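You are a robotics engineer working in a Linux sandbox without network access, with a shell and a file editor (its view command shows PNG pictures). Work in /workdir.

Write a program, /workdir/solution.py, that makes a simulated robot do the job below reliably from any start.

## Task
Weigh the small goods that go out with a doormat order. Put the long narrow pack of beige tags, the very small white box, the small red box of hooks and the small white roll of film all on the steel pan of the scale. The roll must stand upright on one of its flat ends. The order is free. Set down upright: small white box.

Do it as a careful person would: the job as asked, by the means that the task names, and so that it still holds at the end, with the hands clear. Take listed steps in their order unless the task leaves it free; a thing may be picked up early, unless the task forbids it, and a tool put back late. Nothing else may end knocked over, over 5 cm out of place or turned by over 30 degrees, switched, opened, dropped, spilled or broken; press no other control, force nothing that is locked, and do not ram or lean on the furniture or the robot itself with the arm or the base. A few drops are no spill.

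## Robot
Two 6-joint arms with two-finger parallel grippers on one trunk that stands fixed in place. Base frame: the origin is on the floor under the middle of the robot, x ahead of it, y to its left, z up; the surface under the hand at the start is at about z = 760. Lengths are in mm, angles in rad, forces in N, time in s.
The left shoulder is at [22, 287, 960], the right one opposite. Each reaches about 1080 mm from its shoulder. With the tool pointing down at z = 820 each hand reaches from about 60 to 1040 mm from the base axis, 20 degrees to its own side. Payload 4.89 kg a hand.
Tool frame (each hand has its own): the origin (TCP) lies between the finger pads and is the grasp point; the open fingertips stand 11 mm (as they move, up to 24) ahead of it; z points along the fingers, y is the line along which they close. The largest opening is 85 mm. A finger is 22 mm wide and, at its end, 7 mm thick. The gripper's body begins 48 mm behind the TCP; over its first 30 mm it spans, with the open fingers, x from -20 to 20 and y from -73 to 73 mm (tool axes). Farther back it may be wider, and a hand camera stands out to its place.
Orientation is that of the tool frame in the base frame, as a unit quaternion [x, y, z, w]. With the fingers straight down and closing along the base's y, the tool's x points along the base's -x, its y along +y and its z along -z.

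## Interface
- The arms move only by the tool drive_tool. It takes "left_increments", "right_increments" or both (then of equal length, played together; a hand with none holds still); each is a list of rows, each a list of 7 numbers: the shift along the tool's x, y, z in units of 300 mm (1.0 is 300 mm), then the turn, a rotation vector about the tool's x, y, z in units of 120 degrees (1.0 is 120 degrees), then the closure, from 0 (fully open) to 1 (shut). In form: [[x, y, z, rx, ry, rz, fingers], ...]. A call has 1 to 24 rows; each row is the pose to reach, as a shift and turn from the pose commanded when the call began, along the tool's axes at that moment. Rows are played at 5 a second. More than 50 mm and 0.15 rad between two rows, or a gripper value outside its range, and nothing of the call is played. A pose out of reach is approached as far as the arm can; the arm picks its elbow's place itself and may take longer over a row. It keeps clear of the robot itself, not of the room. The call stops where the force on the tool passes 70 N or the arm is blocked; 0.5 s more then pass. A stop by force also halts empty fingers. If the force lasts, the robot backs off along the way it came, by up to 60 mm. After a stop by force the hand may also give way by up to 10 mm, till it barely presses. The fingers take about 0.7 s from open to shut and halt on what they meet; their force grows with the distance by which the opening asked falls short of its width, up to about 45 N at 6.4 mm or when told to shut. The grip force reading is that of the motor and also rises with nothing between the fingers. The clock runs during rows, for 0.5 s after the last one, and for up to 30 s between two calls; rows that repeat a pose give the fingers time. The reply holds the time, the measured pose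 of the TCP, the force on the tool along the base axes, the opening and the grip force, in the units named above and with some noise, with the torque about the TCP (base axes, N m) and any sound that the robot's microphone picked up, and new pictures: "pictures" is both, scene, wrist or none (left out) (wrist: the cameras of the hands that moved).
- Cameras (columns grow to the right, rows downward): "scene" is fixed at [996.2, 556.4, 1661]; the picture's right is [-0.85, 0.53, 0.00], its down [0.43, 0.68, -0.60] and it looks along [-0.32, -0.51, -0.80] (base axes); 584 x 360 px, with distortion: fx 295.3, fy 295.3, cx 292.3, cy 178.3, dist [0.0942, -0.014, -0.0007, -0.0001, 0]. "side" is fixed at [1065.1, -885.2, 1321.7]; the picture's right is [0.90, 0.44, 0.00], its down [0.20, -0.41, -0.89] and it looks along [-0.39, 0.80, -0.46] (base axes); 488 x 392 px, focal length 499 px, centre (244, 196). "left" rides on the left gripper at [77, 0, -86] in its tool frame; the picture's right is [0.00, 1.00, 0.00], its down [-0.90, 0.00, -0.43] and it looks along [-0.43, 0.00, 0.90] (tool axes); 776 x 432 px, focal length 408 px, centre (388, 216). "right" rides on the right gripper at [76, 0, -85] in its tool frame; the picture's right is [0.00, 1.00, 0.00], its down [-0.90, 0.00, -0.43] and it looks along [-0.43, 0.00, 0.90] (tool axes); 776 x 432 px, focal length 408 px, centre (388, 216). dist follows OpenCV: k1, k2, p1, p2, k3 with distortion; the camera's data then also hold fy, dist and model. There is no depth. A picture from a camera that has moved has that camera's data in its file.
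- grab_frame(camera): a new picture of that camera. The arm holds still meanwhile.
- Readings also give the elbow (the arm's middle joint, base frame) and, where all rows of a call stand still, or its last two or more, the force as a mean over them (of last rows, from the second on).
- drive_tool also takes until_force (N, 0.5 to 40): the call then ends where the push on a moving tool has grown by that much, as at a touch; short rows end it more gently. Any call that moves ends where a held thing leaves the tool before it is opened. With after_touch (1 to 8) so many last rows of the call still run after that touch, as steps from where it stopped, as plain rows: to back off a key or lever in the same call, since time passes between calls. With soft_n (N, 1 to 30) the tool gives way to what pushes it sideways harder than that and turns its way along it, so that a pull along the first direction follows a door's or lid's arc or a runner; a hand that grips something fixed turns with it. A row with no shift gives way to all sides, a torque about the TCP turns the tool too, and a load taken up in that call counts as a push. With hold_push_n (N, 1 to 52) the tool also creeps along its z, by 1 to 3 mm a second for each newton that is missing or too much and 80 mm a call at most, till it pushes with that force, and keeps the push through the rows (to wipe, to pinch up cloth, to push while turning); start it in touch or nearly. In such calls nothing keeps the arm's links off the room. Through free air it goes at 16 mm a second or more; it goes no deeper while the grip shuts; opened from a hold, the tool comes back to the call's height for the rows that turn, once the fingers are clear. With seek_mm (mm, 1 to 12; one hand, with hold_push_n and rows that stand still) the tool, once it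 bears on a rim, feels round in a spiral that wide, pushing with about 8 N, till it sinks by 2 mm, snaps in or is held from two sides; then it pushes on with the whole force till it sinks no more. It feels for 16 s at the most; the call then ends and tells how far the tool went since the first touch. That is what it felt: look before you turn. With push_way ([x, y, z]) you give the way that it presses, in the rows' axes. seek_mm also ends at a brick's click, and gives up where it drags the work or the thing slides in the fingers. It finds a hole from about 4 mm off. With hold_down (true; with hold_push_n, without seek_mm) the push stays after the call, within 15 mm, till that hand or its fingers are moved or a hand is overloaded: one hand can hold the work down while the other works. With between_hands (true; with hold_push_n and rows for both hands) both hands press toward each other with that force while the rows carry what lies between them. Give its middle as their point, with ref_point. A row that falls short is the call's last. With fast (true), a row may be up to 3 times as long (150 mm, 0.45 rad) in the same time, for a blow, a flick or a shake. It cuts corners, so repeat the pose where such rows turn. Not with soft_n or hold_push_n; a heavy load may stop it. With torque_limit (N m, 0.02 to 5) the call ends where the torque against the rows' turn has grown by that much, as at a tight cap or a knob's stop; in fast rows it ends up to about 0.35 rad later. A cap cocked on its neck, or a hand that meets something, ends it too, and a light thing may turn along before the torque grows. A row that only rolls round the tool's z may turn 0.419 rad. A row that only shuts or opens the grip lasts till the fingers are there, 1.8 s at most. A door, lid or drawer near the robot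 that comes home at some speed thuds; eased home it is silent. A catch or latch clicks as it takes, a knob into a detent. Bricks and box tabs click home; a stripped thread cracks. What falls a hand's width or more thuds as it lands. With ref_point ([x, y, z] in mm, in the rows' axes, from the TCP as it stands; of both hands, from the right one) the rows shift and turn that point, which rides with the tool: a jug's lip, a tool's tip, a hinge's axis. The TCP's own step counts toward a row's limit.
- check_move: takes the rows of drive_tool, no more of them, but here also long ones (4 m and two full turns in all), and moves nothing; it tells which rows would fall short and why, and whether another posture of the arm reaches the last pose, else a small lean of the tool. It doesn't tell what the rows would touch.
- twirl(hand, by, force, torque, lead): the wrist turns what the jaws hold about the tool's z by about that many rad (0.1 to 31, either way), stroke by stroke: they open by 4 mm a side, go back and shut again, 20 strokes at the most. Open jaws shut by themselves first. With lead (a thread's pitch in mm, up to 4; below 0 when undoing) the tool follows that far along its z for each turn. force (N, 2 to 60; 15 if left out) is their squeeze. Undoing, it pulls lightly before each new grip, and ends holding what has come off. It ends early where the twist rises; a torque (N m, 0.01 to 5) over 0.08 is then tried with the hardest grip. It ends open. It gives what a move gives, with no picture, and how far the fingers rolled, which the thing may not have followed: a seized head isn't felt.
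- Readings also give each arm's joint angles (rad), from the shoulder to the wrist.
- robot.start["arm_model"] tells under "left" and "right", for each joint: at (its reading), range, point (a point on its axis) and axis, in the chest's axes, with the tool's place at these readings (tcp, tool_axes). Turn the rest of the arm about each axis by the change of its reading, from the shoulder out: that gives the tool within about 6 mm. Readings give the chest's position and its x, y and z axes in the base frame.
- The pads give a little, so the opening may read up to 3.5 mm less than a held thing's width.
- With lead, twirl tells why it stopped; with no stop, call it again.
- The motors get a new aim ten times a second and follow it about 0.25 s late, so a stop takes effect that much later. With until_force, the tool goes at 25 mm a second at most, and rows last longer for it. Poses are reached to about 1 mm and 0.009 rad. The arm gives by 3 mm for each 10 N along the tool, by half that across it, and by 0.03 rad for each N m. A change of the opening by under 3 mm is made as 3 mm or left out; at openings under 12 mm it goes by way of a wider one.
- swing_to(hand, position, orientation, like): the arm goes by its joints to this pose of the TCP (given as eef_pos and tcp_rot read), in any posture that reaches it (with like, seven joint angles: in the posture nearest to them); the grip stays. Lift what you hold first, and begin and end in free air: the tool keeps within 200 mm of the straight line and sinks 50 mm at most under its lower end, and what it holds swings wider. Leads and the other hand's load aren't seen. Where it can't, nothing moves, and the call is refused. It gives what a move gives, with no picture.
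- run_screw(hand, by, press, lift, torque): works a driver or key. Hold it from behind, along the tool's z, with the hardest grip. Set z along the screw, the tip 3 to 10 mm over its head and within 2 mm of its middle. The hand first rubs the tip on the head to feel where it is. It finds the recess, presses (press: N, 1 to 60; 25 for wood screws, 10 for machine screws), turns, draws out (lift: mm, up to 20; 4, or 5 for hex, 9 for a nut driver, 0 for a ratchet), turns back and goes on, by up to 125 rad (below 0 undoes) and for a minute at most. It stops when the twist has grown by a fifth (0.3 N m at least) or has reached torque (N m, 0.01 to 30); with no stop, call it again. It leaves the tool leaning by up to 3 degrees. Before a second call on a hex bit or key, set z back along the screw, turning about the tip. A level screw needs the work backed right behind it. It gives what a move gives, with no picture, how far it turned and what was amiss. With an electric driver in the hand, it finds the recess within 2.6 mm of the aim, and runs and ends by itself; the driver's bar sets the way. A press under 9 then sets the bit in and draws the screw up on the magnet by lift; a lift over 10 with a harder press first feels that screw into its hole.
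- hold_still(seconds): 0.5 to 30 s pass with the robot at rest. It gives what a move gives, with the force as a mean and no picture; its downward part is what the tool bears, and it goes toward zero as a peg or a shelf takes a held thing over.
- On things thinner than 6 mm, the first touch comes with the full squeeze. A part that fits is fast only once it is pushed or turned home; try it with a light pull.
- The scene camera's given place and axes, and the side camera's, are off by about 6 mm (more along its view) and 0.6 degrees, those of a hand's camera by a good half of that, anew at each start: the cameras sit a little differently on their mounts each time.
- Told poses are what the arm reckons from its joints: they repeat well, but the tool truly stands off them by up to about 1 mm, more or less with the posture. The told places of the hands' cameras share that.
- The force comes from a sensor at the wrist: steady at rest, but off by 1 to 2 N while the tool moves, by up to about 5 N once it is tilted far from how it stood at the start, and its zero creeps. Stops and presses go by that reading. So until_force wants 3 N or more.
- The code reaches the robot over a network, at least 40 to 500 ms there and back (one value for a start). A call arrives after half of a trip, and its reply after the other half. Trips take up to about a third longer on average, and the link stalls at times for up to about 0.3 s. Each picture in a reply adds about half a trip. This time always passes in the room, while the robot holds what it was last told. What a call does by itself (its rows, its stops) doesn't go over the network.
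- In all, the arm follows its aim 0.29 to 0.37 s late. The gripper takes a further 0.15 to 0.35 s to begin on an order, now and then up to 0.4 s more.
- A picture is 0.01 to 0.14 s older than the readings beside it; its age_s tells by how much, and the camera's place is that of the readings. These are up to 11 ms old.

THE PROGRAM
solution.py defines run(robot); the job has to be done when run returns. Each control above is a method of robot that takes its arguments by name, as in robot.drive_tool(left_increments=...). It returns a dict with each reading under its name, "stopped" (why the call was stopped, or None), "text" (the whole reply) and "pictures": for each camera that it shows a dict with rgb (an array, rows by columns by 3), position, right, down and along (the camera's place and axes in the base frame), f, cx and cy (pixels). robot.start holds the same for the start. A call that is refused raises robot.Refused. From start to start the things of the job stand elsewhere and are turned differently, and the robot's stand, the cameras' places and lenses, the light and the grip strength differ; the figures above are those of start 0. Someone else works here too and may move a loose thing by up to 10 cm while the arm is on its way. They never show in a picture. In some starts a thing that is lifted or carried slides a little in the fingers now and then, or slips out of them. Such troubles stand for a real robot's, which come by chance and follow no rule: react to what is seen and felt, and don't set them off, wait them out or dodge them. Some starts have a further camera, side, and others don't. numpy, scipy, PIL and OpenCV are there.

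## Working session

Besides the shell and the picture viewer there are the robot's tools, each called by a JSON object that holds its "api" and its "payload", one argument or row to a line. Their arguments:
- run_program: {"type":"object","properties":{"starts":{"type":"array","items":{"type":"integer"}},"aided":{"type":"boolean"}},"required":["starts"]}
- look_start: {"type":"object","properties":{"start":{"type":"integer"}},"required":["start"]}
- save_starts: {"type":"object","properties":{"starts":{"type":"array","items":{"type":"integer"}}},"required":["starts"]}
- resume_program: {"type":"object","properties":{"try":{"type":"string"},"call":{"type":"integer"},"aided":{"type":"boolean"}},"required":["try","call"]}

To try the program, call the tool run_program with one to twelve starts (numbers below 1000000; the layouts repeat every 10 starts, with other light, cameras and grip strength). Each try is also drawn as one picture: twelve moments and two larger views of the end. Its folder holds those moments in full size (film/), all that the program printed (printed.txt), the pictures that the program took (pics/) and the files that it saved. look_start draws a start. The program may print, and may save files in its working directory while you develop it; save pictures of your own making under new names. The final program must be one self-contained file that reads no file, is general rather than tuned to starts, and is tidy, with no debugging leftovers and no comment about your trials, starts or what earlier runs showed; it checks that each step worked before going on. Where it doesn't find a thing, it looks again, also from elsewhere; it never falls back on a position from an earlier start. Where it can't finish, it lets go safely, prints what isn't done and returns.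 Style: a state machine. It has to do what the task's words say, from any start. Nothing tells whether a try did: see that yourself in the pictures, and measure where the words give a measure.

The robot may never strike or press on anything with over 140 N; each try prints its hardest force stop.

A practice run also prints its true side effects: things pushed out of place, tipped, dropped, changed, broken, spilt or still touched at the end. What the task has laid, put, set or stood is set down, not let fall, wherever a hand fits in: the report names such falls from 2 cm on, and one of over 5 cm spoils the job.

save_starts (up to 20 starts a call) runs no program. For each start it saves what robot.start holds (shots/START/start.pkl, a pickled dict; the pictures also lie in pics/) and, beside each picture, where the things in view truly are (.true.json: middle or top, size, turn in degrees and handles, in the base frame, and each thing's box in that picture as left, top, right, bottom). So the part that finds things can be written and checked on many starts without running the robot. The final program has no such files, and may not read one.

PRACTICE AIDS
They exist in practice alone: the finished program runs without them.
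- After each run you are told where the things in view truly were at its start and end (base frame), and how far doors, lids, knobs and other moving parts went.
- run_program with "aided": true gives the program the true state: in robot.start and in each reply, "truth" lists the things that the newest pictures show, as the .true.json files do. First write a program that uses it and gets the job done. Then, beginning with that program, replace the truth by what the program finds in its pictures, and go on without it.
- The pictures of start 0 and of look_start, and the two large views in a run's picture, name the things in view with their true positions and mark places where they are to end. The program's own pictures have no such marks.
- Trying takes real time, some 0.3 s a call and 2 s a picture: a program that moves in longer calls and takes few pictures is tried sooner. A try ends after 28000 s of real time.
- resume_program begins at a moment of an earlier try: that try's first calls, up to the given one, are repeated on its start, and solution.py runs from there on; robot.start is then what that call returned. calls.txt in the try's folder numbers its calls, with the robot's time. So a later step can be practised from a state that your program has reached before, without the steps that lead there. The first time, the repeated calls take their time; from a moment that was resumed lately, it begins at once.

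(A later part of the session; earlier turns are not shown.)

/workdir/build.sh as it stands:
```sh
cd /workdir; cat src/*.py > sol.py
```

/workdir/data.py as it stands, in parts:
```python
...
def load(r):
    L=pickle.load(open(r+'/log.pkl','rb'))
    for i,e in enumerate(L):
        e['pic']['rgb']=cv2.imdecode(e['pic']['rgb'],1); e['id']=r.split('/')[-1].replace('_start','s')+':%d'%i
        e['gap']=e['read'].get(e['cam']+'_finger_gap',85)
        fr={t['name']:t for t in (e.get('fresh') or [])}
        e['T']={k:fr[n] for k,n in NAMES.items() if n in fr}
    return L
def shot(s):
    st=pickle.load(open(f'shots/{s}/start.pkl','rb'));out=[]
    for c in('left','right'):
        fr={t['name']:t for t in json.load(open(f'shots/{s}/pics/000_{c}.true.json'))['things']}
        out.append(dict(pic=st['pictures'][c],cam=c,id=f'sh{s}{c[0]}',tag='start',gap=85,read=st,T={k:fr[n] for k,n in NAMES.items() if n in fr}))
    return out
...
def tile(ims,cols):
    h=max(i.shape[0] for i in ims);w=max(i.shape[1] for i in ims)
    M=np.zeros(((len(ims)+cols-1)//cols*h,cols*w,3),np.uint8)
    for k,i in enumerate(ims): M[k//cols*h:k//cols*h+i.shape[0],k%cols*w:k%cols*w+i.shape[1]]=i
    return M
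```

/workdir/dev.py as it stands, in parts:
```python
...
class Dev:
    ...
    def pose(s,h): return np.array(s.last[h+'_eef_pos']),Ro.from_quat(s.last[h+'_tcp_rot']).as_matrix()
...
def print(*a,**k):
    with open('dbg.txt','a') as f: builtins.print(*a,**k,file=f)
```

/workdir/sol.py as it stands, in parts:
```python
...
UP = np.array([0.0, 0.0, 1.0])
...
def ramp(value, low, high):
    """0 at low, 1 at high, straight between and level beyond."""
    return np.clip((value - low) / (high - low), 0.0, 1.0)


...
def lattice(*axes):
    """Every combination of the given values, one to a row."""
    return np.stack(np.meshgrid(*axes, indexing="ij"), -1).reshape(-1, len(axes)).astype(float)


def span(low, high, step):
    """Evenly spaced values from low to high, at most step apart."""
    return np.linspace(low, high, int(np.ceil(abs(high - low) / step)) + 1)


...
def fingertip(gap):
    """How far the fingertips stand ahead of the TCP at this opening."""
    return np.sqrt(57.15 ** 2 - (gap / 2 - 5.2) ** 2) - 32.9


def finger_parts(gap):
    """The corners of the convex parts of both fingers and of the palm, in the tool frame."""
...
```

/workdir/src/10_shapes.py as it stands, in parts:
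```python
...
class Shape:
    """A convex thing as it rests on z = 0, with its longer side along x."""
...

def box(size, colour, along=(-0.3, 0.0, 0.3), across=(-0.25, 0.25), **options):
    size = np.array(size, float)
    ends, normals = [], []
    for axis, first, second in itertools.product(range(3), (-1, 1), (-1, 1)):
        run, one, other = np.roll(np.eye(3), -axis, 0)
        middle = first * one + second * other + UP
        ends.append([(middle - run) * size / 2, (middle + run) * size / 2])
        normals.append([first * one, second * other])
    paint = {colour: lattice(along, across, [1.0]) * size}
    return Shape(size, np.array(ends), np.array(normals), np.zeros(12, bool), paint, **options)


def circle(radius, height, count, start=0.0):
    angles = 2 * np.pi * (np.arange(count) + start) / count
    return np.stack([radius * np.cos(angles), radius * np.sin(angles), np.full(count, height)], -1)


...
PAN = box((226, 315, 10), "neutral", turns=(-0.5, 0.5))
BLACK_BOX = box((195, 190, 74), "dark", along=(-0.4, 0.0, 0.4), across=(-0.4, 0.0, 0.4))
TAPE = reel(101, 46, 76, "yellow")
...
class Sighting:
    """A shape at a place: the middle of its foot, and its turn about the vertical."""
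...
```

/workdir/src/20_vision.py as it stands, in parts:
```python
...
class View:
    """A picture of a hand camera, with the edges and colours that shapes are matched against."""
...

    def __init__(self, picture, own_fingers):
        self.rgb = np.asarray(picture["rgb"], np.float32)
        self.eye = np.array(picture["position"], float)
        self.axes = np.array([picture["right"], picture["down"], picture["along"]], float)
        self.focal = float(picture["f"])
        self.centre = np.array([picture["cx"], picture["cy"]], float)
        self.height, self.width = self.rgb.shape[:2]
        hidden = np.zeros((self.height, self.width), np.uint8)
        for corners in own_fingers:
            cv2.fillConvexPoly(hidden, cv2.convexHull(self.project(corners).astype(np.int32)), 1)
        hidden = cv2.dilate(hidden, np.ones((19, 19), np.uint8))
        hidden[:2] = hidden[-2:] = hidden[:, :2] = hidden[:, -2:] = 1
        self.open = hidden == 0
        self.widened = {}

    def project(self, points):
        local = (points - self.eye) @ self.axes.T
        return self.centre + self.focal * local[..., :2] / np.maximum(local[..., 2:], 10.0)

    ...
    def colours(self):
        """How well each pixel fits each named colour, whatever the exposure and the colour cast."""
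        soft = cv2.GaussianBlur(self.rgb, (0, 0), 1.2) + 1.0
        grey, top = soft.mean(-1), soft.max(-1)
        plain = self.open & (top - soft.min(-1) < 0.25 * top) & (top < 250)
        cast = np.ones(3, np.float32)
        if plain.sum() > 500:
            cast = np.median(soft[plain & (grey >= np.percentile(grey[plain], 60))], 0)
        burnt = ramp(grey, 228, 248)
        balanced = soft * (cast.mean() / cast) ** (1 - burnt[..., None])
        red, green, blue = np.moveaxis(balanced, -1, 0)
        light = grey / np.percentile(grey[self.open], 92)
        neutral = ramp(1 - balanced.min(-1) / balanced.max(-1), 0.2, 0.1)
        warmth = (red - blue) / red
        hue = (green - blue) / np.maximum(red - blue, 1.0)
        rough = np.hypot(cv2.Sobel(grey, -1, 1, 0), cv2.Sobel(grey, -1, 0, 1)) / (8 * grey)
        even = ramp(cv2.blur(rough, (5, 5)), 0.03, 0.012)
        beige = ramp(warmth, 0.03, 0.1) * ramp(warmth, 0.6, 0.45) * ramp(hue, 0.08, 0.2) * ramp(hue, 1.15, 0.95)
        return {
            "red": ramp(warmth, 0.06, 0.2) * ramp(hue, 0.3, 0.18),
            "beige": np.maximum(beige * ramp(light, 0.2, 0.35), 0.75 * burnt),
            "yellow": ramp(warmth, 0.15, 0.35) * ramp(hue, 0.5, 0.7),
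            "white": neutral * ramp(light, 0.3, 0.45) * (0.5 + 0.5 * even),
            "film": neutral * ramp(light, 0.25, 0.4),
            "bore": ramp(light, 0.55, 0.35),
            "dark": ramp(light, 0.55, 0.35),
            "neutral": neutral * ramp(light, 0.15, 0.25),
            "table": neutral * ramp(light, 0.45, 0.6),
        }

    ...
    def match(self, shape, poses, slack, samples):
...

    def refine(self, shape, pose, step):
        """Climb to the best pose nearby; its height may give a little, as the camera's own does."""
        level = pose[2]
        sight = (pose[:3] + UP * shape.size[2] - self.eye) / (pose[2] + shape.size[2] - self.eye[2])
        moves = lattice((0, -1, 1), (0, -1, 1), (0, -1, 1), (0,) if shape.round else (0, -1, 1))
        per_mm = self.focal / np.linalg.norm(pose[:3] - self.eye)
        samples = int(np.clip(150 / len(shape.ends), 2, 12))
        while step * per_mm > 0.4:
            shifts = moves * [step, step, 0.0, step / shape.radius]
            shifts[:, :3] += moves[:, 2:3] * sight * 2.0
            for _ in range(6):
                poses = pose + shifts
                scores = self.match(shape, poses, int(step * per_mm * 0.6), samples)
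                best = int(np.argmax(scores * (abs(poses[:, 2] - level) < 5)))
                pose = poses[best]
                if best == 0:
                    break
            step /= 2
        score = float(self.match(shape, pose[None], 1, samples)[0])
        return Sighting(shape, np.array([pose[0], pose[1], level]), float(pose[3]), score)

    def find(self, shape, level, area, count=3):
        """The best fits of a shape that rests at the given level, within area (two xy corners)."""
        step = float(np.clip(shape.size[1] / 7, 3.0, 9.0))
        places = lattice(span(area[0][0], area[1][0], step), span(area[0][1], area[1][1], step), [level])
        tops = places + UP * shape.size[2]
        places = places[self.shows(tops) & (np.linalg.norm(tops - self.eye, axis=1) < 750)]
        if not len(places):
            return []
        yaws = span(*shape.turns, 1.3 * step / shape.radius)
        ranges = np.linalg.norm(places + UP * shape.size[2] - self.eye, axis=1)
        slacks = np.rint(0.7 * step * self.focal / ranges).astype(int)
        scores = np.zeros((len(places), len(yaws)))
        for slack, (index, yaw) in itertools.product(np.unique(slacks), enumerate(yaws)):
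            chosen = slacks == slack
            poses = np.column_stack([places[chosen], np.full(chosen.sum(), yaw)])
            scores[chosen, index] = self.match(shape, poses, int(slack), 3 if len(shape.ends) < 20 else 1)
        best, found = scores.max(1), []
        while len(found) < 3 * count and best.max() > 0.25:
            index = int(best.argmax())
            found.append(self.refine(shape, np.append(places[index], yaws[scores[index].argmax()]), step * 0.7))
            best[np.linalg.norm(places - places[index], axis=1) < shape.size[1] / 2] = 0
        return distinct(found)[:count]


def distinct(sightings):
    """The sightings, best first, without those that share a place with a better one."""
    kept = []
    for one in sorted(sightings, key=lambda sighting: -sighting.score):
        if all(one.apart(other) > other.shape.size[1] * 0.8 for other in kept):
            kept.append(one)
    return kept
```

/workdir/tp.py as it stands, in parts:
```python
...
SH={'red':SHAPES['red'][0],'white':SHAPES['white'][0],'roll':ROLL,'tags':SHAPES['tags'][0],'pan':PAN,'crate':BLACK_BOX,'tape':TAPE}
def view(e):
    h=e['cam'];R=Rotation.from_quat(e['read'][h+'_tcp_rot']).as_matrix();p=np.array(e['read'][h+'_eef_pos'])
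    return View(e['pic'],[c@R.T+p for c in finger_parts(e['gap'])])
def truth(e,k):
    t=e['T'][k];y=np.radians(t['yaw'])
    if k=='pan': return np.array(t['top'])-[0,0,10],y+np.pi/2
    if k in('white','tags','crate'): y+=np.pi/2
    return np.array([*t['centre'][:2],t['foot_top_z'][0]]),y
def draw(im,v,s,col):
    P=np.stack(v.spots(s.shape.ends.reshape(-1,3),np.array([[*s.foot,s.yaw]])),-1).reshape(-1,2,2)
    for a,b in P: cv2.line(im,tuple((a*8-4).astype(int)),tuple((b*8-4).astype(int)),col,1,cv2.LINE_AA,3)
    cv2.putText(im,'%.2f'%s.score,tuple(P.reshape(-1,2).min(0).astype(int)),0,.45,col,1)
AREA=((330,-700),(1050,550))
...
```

```bash
cat /tmp/bash_jobs.1000/9f69d78d8203/std*
```

```text
real	11m12.451s
user	21m56.865s
sys	0m7.378s
red   start  n 32 true min/10%/med 0.87 0.89 0.91  false med/90%/max 0.43 0.56 0.60 wrong 0 err 4.6/8.8 yaw 2.5 t 0.9
red   survey n 39 true min/10%/med 0.76 0.89 0.93  false med/90%/max 0.39 0.57 0.69 wrong 0 err 4.4/12.4 yaw 2.6 t 1.0
red   far    n 16 true min/10%/med 0.00 0.92 0.97  false med/90%/max 0.00 0.00 0.90 wrong 1 err 3.1/8.2 yaw 0.8 t 0.8
red   near   n 16 true min/10%/med 0.79 0.96 0.99  false med/90%/max 0.00 0.10 0.12 wrong 0 err 3.5/6.1 yaw 1.5 t 1.0
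red   low    n 15 true min/10%/med 0.45 0.87 0.98  false med/90%/max 0.07 0.13 0.15 wrong 0 err 2.9/7.3 yaw 1.3 t 1.2
red   at     n 14 true min/10%/med 0.00 0.17 0.94  false med/90%/max 0.11 0.36 0.51 wrong 2 err 3.5/5.3 yaw 0.8 t 1.9
red   left   n 13 true min/10%/med 0.80 0.94 0.96  false med/90%/max 0.00 0.08 0.10 wrong 0 err 3.1/6.5 yaw 0.8 t 0.9
red   final  n 13 true min/10%/med 0.94 0.94 0.94  false med/90%/max 0.18 0.33 0.37 wrong 0 err 3.5/6.6 yaw 1.5 t 0.8
white start  n 48 true min/10%/med 0.00 0.63 0.79  false med/90%/max 0.48 0.56 0.59 wrong 2 err 3.9/11.9 yaw 3.7 t 1.4
white survey n 46 true min/10%/med 0.62 0.68 0.78  false med/90%/max 0.49 0.56 0.77 wrong 0 err 4.0/9.8 yaw 3.9 t 1.3
white far    n 15 true min/10%/med 0.79 0.80 0.83  false med/90%/max 0.48 0.54 0.71 wrong 0 err 2.6/4.8 yaw 1.8 t 1.0
white near   n 15 true min/10%/med 0.69 0.75 0.83  false med/90%/max 0.47 0.55 0.58 wrong 0 err 2.9/5.2 yaw 1.5 t 1.1
white low    n 15 true min/10%/med 0.66 0.73 0.80  false med/90%/max 0.46 0.52 0.56 wrong 0 err 2.8/4.6 yaw 1.5 t 1.1
white at     n 15 true min/10%/med 0.52 0.76 0.79  false med/90%/max 0.37 0.51 0.57 wrong 0 err 2.4/4.6 yaw 1.1 t 1.2
white left   n 13 true min/10%/med 0.77 0.79 0.82  false med/90%/max 0.39 0.44 0.49 wrong 0 err 3.1/5.3 yaw 1.4 t 1.0
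white final  n 26 true min/10%/med 0.68 0.69 0.78  false med/90%/max 0.43 0.46 0.47 wrong 0 err 3.8/7.6 yaw 3.4 t 0.4
roll  start  n 14 true min/10%/med 0.85 0.87 0.91  false med/90%/max 0.28 0.36 0.88 wrong 0 err 5.0/7.0 yaw 0.0 t 0.2
roll  survey n 28 true min/10%/med 0.87 0.89 0.93  false med/90%/max 0.30 0.38 0.41 wrong 0 err 5.6/10.6 yaw 0.0 t 0.2
roll  far    n 32 true min/10%/med 0.86 0.93 0.97  false med/90%/max 0.12 0.30 0.33 wrong 0 err 3.9/7.1 yaw 0.0 t 0.8
roll  near   n 32 true min/10%/med 0.60 0.92 0.95  false med/90%/max 0.07 0.22 0.27 wrong 0 err 3.6/5.7 yaw 0.0 t 0.9
roll  low    n 32 true min/10%/med 0.00 0.66 0.86  false med/90%/max 0.08 0.23 0.49 wrong 1 err 3.3/6.1 yaw 0.0 t 1.3
roll  at     n 31 true min/10%/med 0.40 0.43 0.76  false med/90%/max 0.10 0.19 0.25 wrong 0 err 3.8/6.4 yaw 0.0 t 3.3
roll  left   n 25 true min/10%/med 0.73 0.91 0.95  false med/90%/max 0.16 0.22 0.22 wrong 0 err 3.4/6.0 yaw 0.0 t 0.9
roll  final  n 26 true min/10%/med 0.93 0.94 0.96  false med/90%/max 0.20 0.22 0.24 wrong 0 err 3.5/5.6 yaw 0.0 t 0.3
tags  start  n  6 true min/10%/med 0.42 0.51 0.63  false med/90%/max 0.36 0.48 0.59 wrong 1 err 5.0/11.7 yaw 1.2 t 1.2
tags  survey n 22 true min/10%/med 0.00 0.29 0.69  false med/90%/max 0.35 0.50 0.74 wrong 4 err 5.6/13.0 yaw 5.3 t 1.3
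tags  far    n 28 true min/10%/med 0.76 0.81 0.92  false med/90%/max 0.60 0.66 0.75 wrong 0 err 3.5/6.9 yaw 1.4 t 1.0
tags  near   n 28 true min/10%/med 0.00 0.79 0.91  false med/90%/max 0.60 0.65 0.67 wrong 1 err 2.9/7.8 yaw 1.1 t 1.1
tags  low    n 28 true min/10%/med 0.50 0.70 0.93  false med/90%/max 0.56 0.61 0.63 wrong 0 err 3.4/7.2 yaw 0.9 t 1.3
tags  left   n 26 true min/10%/med 0.00 0.86 0.95  false med/90%/max 0.60 0.62 0.73 wrong 1 err 3.2/8.6 yaw 1.0 t 1.2
tags  final  n 26 true min/10%/med 0.85 0.94 0.96  false med/90%/max 0.48 0.54 0.56 wrong 0 err 2.9/6.9 yaw 0.7 t 0.5
pan   start  n  3 true min/10%/med 0.82 0.83 0.85  false med/90%/max 0.31 0.41 0.49 wrong 0 err 3.0/6.5 yaw 0.6 t 0.5
pan   survey n  1 true min/10%/med 0.90 0.90 0.90  false med/90%/max 0.39 0.50 0.62 wrong 0 err 2.2/2.2 yaw 0.8 t 0.5
crate start  n  5 true min/10%/med 0.00 0.22 0.56  false med/90%/max 0.28 0.41 0.59 wrong 1 err 3.1/5.0 yaw 0.5 t 0.6
crate survey n  7 true min/10%/med 0.00 0.00 0.63  false med/90%/max 0.35 0.54 0.77 wrong 3 err 5.3/7.7 yaw 1.0 t 0.6
tape  start  n 10 true min/10%/med 0.73 0.83 0.87  false med/90%/max 0.00 0.27 0.92 wrong 0 err 3.1/5.2 yaw 0.0 t 0.0
tape  survey n 21 true min/10%/med 0.00 0.00 0.78  false med/90%/max 0.00 0.78 0.86 wrong 2 err 4.4/8.3 yaw 0.0 t 0.0
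```

```bash
cd /workdir; cat > tf.py <<'E'
from tp import *
R=pickle.load(open('te.pkl','rb'))
ks=sys.argv[1].split(',')
bad=[r for r in R if r['k'] in ks and r['tag']!='at' and ((r['vis']>(.99 if r['tag'] in('start','survey') else .3) and r['ts']<max(r['fs'],float(sys.argv[2]))) or r['fs']>float(sys.argv[3]))]
print(len(bad));ims=[];cache={}
for r in bad[:30]:
    i=r['id']
    if i.startswith('sh'): e=shot(int(i[2:-1]))[i[-1]=='r']
    else:
        d,n=i.split(':');d='runs/'+d.replace('s','_start')
        if d not in cache: cache={d:load(d)}
        e=cache[d][int(n)]
    v=view(e);k=r['k'];im=e['pic']['rgb'][:,:,::-1].copy();lev=855 if k=='pan' else 760;area=AREA
    if k in e['T']:
        T,y=truth(e,k)
        if T[2]>850 and k!='pan': lev=865
        if r['tag'] not in('survey','start'): area=(T[:2]-120,T[:2]+120)
        cv2.circle(im,tuple(v.project(T+[0,0,SH[k].size[2]]).astype(int)),4,(0,255,0),-1)
    for f in v.find(SH[k],lev,area,2): draw(im,v,f,(255,0,255))
    im=cv2.resize(im,None,fx=.5,fy=.5,interpolation=3);cv2.putText(im,f"{i} {k} {r['tag']} t{r['ts']:.2f} f{r['fs']:.2f}",(3,205),0,.45,(0,255,255),1);ims.append(im)
cv2.imwrite('v/a.png',tile(ims,5))
E
python3 tf.py red,white,roll,tags,crate,pan 0.52 0.73
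```

```text
26
```

View /workdir/v/a.png

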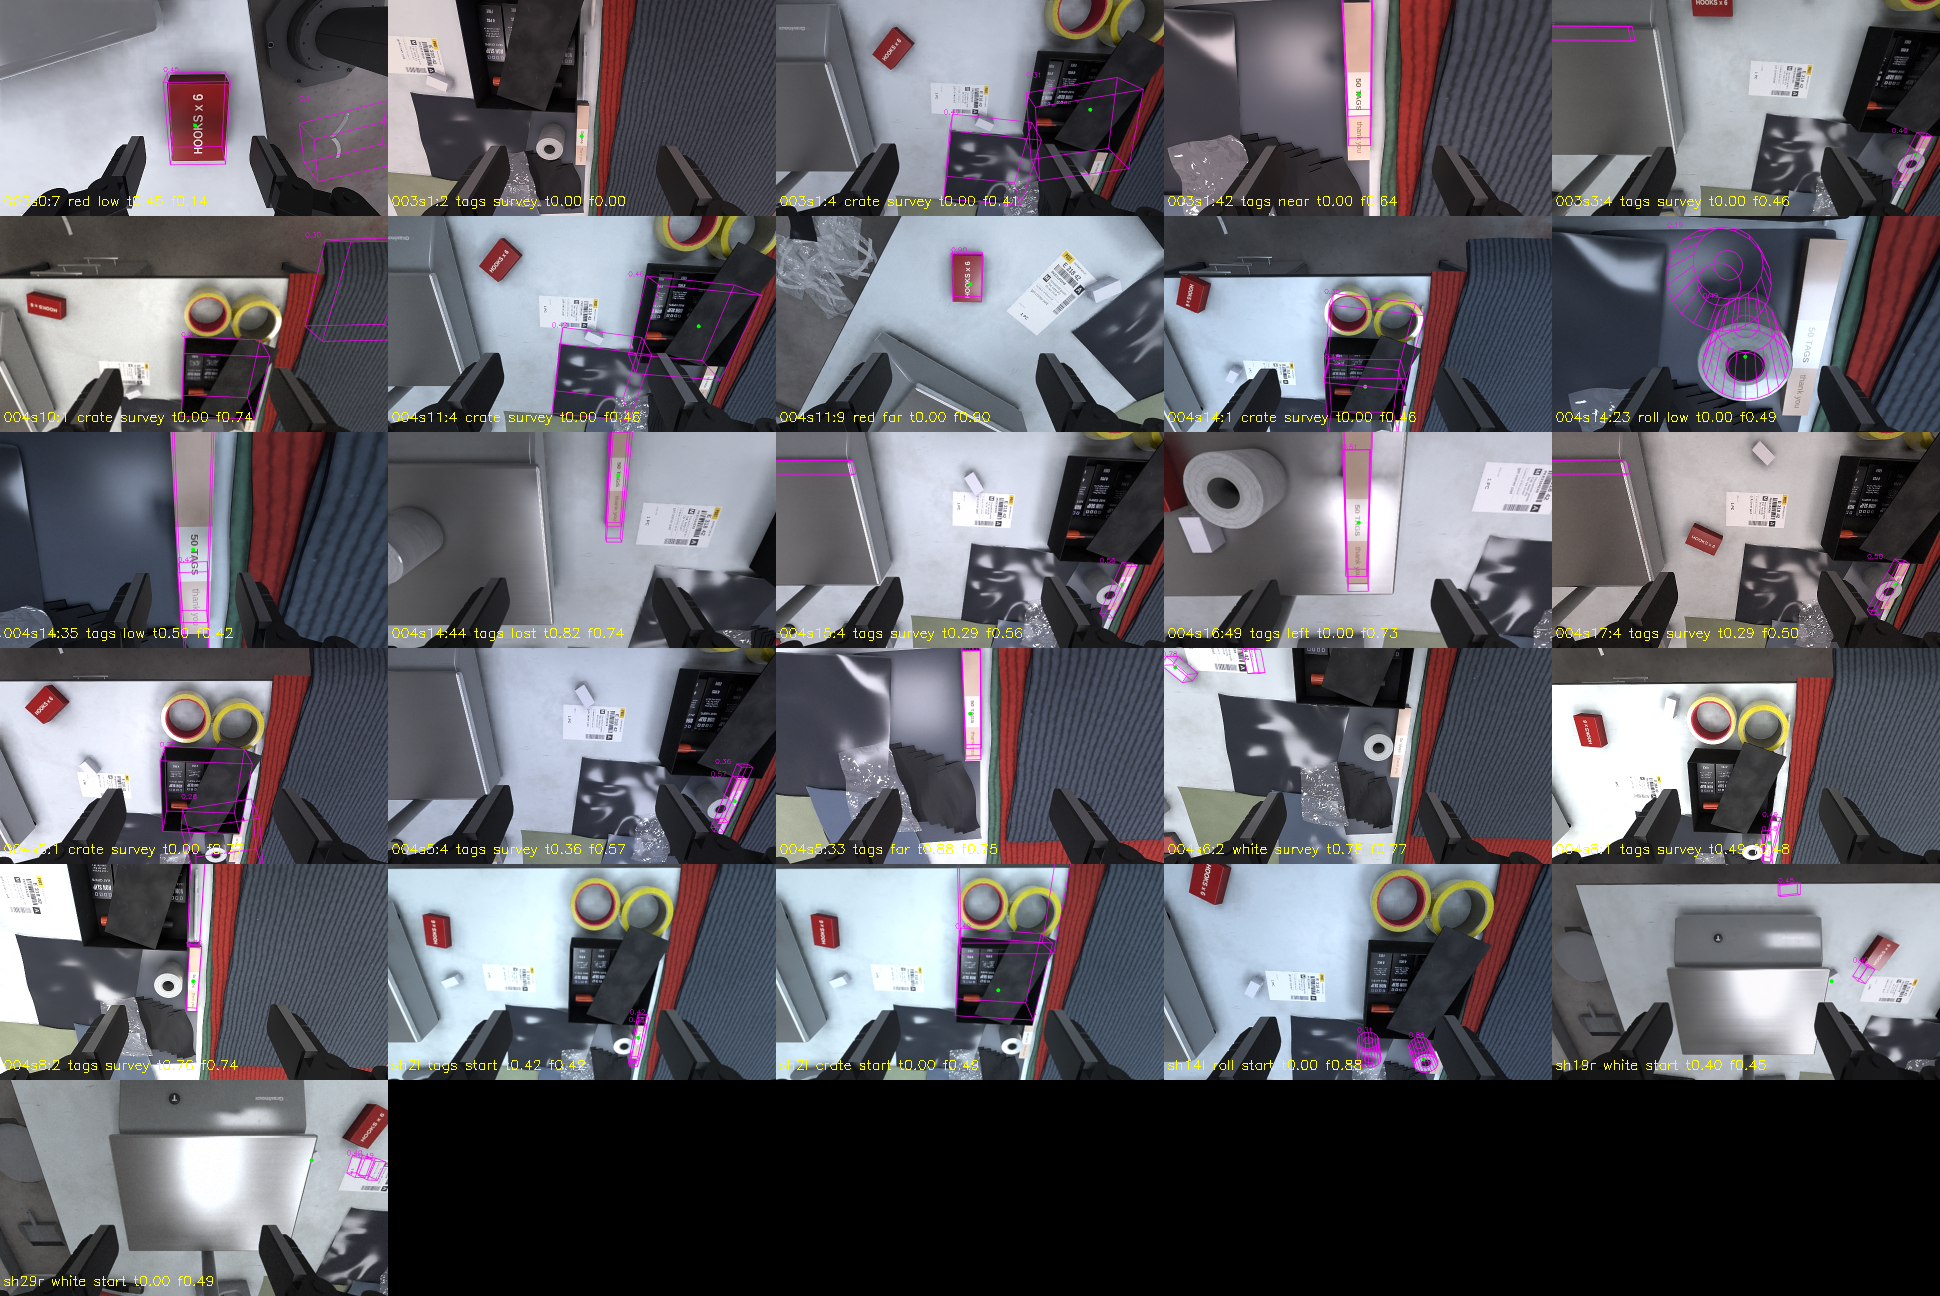

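```bash
cd /workdir; python3 - <<'E'
p='src/20_vision.py';s=open(p).read()
a=s.index("    def __init__(self, picture");b=s.index("        self.focal")
s=s[:a]+'''    def __init__(self, picture, eye, cast, own_fingers):
        self.rgb = np.asarray(picture["rgb"], np.float32)
        self.eye = eye
        self.cast = cast
        self.axes = np.array([picture["right"], picture["down"], picture["along"]], float)
'''+s[b:]
a=s.index("        grey, top = soft");b=s.index("        red, green, blue = np.moveaxis(balanced")
s=s[:a]+'''        grey = soft.mean(-1)
        burnt = ramp(grey, 228, 248)
        balanced = soft * (self.cast.mean() / self.cast) ** (1 - burnt[..., None])
'''+s[b:]
s=s.replace("0.75 * burnt","0.62 * burnt").replace("beige = ramp(warmth, 0.03, 0.1)","beige = ramp(warmth + 0.025 * burnt, 0.03, 0.09)")
s=s.replace("def refine(self, shape, pose, step):","def refine(self, shape, pose, step, give=4.0):")
s=s.replace("abs(poses[:, 2] - level) < 5","abs(poses[:, 2] - level) <= give").replace("sight * 2.0","sight * min(step, 2.0)")
s=s.replace("return Sighting(shape, np.array([pose[0], pose[1], level]), float(pose[3]), score)","return Sighting(shape, pose[:3], float(pose[3]), score)")
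s=s.replace('''        return distinct(found)[:count]
''','''        return [replace(one, foot=np.append(one.foot[:2], level)) for one in distinct(found)[:count]]
''')
s+='''

def colour_cast(picture):
    """The colour of the brighter grey parts of a picture that shows much of the table."""
    rgb = cv2.GaussianBlur(np.asarray(picture["rgb"], np.float32), (0, 0), 2).reshape(-1, 3) + 1.0
    top = rgb.max(1)
    plain = rgb[(top - rgb.min(1) < 0.25 * top) & (top < 245) & (top > 0.5 * np.percentile(top, 90))]
    return np.median(plain, 0) if len(plain) > 500 else np.ones(3, np.float32)


def camera_offset(picture, tcp, yaw, gap):
    """How far a hand camera sits from its told place, by where it sees the open finger pads."""
    pad = box((22, 7, 37), None)
    ends = np.concatenate([pad.ends + [0.0, side * (gap + 7) / 2, 0.0] for side in (-1, 1)])
    pads = Shape(np.array([gap, gap, 37.0]), ends, np.tile(pad.normals, (2, 1, 1)), np.ones(24, bool), {}, round=True)
    view = View(picture, np.array(picture["position"], float), None, [])
    told = np.append(tcp - UP * fingertip(gap), yaw)
    poses = told + lattice(*[span(-12, 12, 1.0)] * 3, [0.0])
    best = poses[view.match(pads, poses, 2, 6).argmax()]
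    seen = view.refine(pads, best, 0.8)
    return told[:3] - seen.foot, seen.score
'''
open(p,'w').write(s)
p='src/10_shapes.py';s=open(p).read()
s=s.replace("across=(-0.25, 0.25), **options):","across=(-0.25, 0.25), outline_only=False, **options):").replace("np.zeros(12, bool)","np.full(12, outline_only)").replace("across=(-0.4, 0.0, 0.4))","across=(-0.4, 0.0, 0.4), outline_only=True)")
open(p,'w').write(s)
p='tp.py';s=open(p).read()
a=s.index("def view(");b=s.index("def truth")
s=s[:a]+'''CAL={}
def hp(e):
    h=e['cam'];return np.array(e['read'][h+'_eef_pos']),Rotation.from_quat(e['read'][h+'_tcp_rot']).as_matrix()
def view(e):
    p,R=hp(e);key=(e['id'].split(':')[0],e['cam'])
    if key not in CAL:
        f=e if e['id'].startswith('sh') else [x for x in load('runs/'+key[0].replace('s','_start')) if x['cam']==e['cam']][0]
        p0,R0=hp(f);o,sc=camera_offset(f['pic'],p0,np.arctan2(-R0[0,1],R0[1,1]),85.)
        CAL[key]=(R0.T@o,colour_cast(f['pic']),sc)
    o,cast,_=CAL[key]
    return View(e['pic'],e['pic']['position']+R@o,cast,[c@R.T+p for c in finger_parts(e['gap'])])
'''+s[b:]
open(p,'w').write(s)
E
cat > tc.py <<'E'
from tp import *
E=[];ims=[]
for r in sorted(glob.glob('runs/00[34]*')):
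    L=load(r)
    for h in('left','right'):
        es=[]
        for e in L:
            w=e['tag'].split()
            if e['cam']==h and w[0]=='near' and w[1] in e['T'] and w[1]!='tags':
                v=view(e);T,y=truth(e,w[1]);f=v.refine(SH[w[1]],np.append(T,y),4,8);es.append(hp(e)[1].T@(f.foot-T))
        o,c,sc=CAL[(L[0]['id'].split(':')[0],h)]
        f=[x for x in L if x['cam']==h][1];o2,s2=camera_offset(f['pic'],hp(f)[0],0,85.)
        print(r[-3:],h[0],o.round(1),'%.2f'%sc,(o2*[-1,1,-1]).round(1),'%.2f'%s2,'resid',np.mean(es,0).round(1));E.append(np.mean(es,0))
print(np.mean(E,0),np.std(E,0))
E
python3 tc.py
```

```text
rt0 l [-0.3 -0.8  3.8] 0.66 [-1.4 -0.8  3.4] 0.68 resid [-0.2  0.   0.5]
rt0 r [ 6.2 -2.9 -9.2] 0.66 [ 5.7 -2.5 -8.4] 0.64 resid [0.2 0.2 0.4]
rt1 l [-1.1  0.2  4.2] 0.72 [2.7 2.  0.4] 0.64 resid [-0.5  0.   1. ]
rt1 r [ 3.6  1.8 -5. ] 0.75 [ 3.8  1.6 -4.8] 0.82 resid [-0.4  0.3 -0.4]
rt3 l [ 4.8  1.2 -7.2] 0.73 [ 3.   0.4 -8. ] 0.74 resid [ 5.6  3.  -5. ]
rt3 r [-0.3 -1.2  2.8] 0.62 [ 0.2 -1.   2.6] 0.71 resid [-1.5 -0.2  1.5]
t10 l [ 6.8 -0.   2.6] 0.56 [ 2.7 -2.4 -3.8] 0.61 resid [ 2.7  2.3 -1.5]
t10 r [ 0.1  2.  -0.6] 0.79 [-0.3  1.6 -0.4] 0.76 resid [-1.  1.  0.]
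t11 l [-0.9  3.   0.4] 0.71 [ 3.6  6.  -5.8] 0.74 resid [ 0.9 -1.5  0.3]
t11 r [-4.1  2.8 -0.4] 0.76 [-3.5  2.8 -0.6] 0.85 resid [-0.3 -0.3  1.7]
t14 l [-1.4 -0.4  6. ] 0.45 [2.9 2.2 7.2] 0.45 resid [-1.3 -0.2 -4.7]
t14 r [0.8 0.8 0.6] 0.74 [ 4.7 -1.  -2.4] 0.66 resid [ 2.2 -0.1 -1.1]
t15 l [1.5 4.6 0.4] 0.71 [-3.1  2.   2.6] 0.76 resid [ 4.8  2.4 -4.5]
t15 r [ 3.8 -1.8 -4. ] 0.74 [ 9.4 -5.  -8. ] 0.75 resid [-0.6  0.   0.8]
t16 l [-1.1 -3.6  1.4] 0.62 [-1.6 -3.8  1.6] 0.70 resid [ 0.5  1.6 -1.8]
t16 r [-1.6  1.6  7.4] 0.60 [-2.4  1.8  6.8] 0.58 resid [ 0.7 -0.6  4.3]
t17 l [ 0.4 -2.2  6.6] 0.55 [ 1.4 -2.2 -2.6] 0.66 resid [-0.8  0.3  1.2]
t17 r [-1.1 -1.8 -3.8] 0.77 [-1.8 -2.2 -4. ] 0.79 resid [-2.3 -1.   2.1]
rt5 l [ 0.7 -1.   0.6] 0.72 [-2.9 -3.2  3.2] 0.79 resid [ 4.3  2.  -4. ]
rt5 r [-2.3 -2.6 -2.6] 0.77 [-3.  -2.2 -3. ] 0.72 resid [ 0.9 -0.7 -0.3]
rt6 l [ 10.2   5.8 -12. ] 0.76 [ 10.6   5.8 -12.2] 0.78 resid [ 4.9  2.2 -5. ]
rt6 r [ 1.4 -0.4 -2. ] 0.78 [ 2.2 -0.4 -1.2] 0.77 resid [-1.  -0.1  0.6]
rt7 l [ 8.6  0.4 -7. ] 0.66 [ 6.1 -0.2 -6. ] 0.71 resid [ 5.4  3.2 -4. ]
rt7 r [-0.6 -2.   1.6] 0.51 [ 0.2 -2.6  8.2] 0.52 resid [-1.8 -0.3 -3.3]
rt8 l [ 7.2  0.6 -7.8] 0.70 [ 1.8 -2.4 -5. ] 0.80 resid [ 5.   2.2 -4.8]
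rt8 r [ 1.  -2.8 -3. ] 0.75 [ 6.7  0.4 -7.6] 0.72 resid [0.5 0.3 0.3]
[ 1.02573292  0.61038043 -0.9956594 ] [2.43220049 1.27614372 2.57415813]
```

```bash
cd /workdir && ls && cat src/00_head.py src/10_shapes.py
```

```text
__pycache__
build.sh
crops.py
data.py
dev.py
ev.py
explore1.py
geo.py
kin.py
lsheet.py
mont.py
pics
runs
sheet.py
shots
sol.py
solution.py
src
start0
t2.py
tab.py
tc.py
te.pkl
te.py
tf.py
tp.py
v
"""Weigh the small goods: tags, white box, red box and film roll go on the pan of the scale.

The hand cameras find the things by fitting their outlines to the edges in a picture. A state
machine then takes one thing at a time; what lies out of reach of the arm beside the scale is
passed to it by way of a free spot on the table. Lengths are in mm, angles in rad, forces in N.
"""
import itertools
from dataclasses import dataclass, field, replace
from functools import cached_property

import cv2
import numpy as np
from scipy import ndimage
from scipy.sparse import csr_matrix
from scipy.sparse.csgraph import dijkstra
from scipy.spatial.transform import Rotation

TABLE_Z = 760.0
PAN_Z = TABLE_Z + 105.0
HANDS = ("left", "right")
UP = np.array([0.0, 0.0, 1.0])


# ---------------------------------------------------------------- small helpers

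def ramp(value, low, high):
    """0 at low, 1 at high, straight between and level beyond."""
    return np.clip((value - low) / (high - low), 0.0, 1.0)


def wrap(angle, period=2 * np.pi):
    return (angle + period / 2) % period - period / 2


def about_z(angle):
    c, s = np.cos(angle), np.sin(angle)
    return np.array([[c, -s, 0.0], [s, c, 0.0], [0.0, 0.0, 1.0]])


def about_y(angle):
    c, s = np.cos(angle), np.sin(angle)
    return np.array([[c, 0.0, s], [0.0, 1.0, 0.0], [-s, 0.0, c]])


def lattice(*axes):
    """Every combination of the given values, one to a row."""
    return np.stack(np.meshgrid(*axes, indexing="ij"), -1).reshape(-1, len(axes)).astype(float)


def span(low, high, step):
    """Evenly spaced values from low to high, at most step apart."""
    return np.linspace(low, high, int(np.ceil(abs(high - low) / step)) + 1)


# ---------------------------------------------------------------- shapes of the things

@dataclass(eq=False)
class Shape:
    """A convex thing as it rests on z = 0, with its longer side along x."""
    size: np.ndarray
    ends: np.ndarray        # the two ends of each edge
    normals: np.ndarray     # the normals of the two faces that meet in each edge
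    smooth: np.ndarray      # edges of a round wall, which show only as its outline
    paint: dict             # colour name: points on the thing that have this colour
    round: bool = False     # round as seen from above
    turns: tuple = (-np.pi / 2, np.pi / 2)

    @property
    def radius(self):
        return self.size[0] / 2 if self.round else float(np.hypot(*self.size[:2])) / 2


def box(size, colour, along=(-0.3, 0.0, 0.3), across=(-0.25, 0.25), outline_only=False, **options):
    size = np.array(size, float)
    ends, normals = [], []
    for axis, first, second in itertools.product(range(3), (-1, 1), (-1, 1)):
        run, one, other = np.roll(np.eye(3), -axis, 0)
        middle = first * one + second * other + UP
        ends.append([(middle - run) * size / 2, (middle + run) * size / 2])
        normals.append([first * one, second * other])
    paint = {colour: lattice(along, across, [1.0]) * size}
    return Shape(size, np.array(ends), np.array(normals), np.full(12, outline_only), paint, **options)


def circle(radius, height, count, start=0.0):
    angles = 2 * np.pi * (np.arange(count) + start) / count
    return np.stack([radius * np.cos(angles), radius * np.sin(angles), np.full(count, height)], -1)


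def reel(width, height, bore, colour, core=None, sides=20):
    """A roll of film or tape that stands on a flat end."""
    outward = circle(1.0, 0.0, sides, 0.5)
    ends, normals, smooth = [], [], []
    for level, face in ((0.0, -UP), (height, UP)):
        for radius, beside in ((width / 2, outward), (bore / 2, [face] * sides)):
            rim = circle(radius, level, sides)
            ends += list(zip(rim, np.roll(rim, -1, 0)))
            normals += [(face, normal) for normal in beside]
            smooth += [False] * sides
    ends += list(zip(circle(width / 2, 0.0, sides), circle(width / 2, height, sides)))
    normals += list(zip(outward, np.roll(outward, 1, 0)))
    smooth += [True] * sides
    paint = {colour: circle((width + bore) / 4, height, 10)}
    if core:
        paint[core] = circle(bore / 5, height, 3)
    return Shape(np.array([width, width, height], float), np.array(ends), np.array(normals),
                 np.array(smooth), paint, round=True, turns=(0.0, 0.0))


def laid_down(standing, colour):
    """The same roll on its side, with its axis along x."""
    width, _, length = standing.size
    tip = about_y(np.pi / 2)
    size = np.array([length, width, width])
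    paint = {colour: lattice((-0.3, 0.0, 0.3), (-0.15, 0.15), [0.97]) * size}
    return Shape(size, standing.ends @ tip.T + [-length / 2, 0.0, width / 2],
                 standing.normals @ tip.T, standing.smooth, paint)


PAN = box((226, 315, 10), "neutral", turns=(-0.5, 0.5))
BLACK_BOX = box((195, 190, 74), "dark", along=(-0.4, 0.0, 0.4), across=(-0.4, 0.0, 0.4), outline_only=True)
TAPE = reel(101, 46, 76, "yellow")
ROLL = reel(58, 62, 24, "film", core="bore")
TAG_ENDS = (-0.44, -0.32, -0.2, 0.2, 0.32, 0.44)
SHAPES = {
    "red": [box(size, "red") for size in ((70, 45, 24), (70, 24, 45), (45, 24, 70))],
    "white": [box(size, "white", along=(-0.25, 0.0, 0.25), across=(-0.12, 0.12))
              for size in ((40, 21, 26), (40, 26, 21), (26, 21, 40))],
    "roll": [ROLL, laid_down(ROLL, "film")],
    "tags": [box(size, "beige", along=TAG_ENDS) for size in ((165, 26, 16), (165, 16, 26))],
}


@dataclass(eq=False)
class Sighting:
    """A shape at a place: the middle of its foot, and its turn about the vertical."""
    shape: Shape
    foot: np.ndarray
    yaw: float
    score: float = 0.0

    @property
    def middle(self):
        return self.foot + UP * self.shape.size[2] / 2

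    def apart(self, other):
        return float(np.linalg.norm(self.foot[:2] - other.foot[:2]))
```

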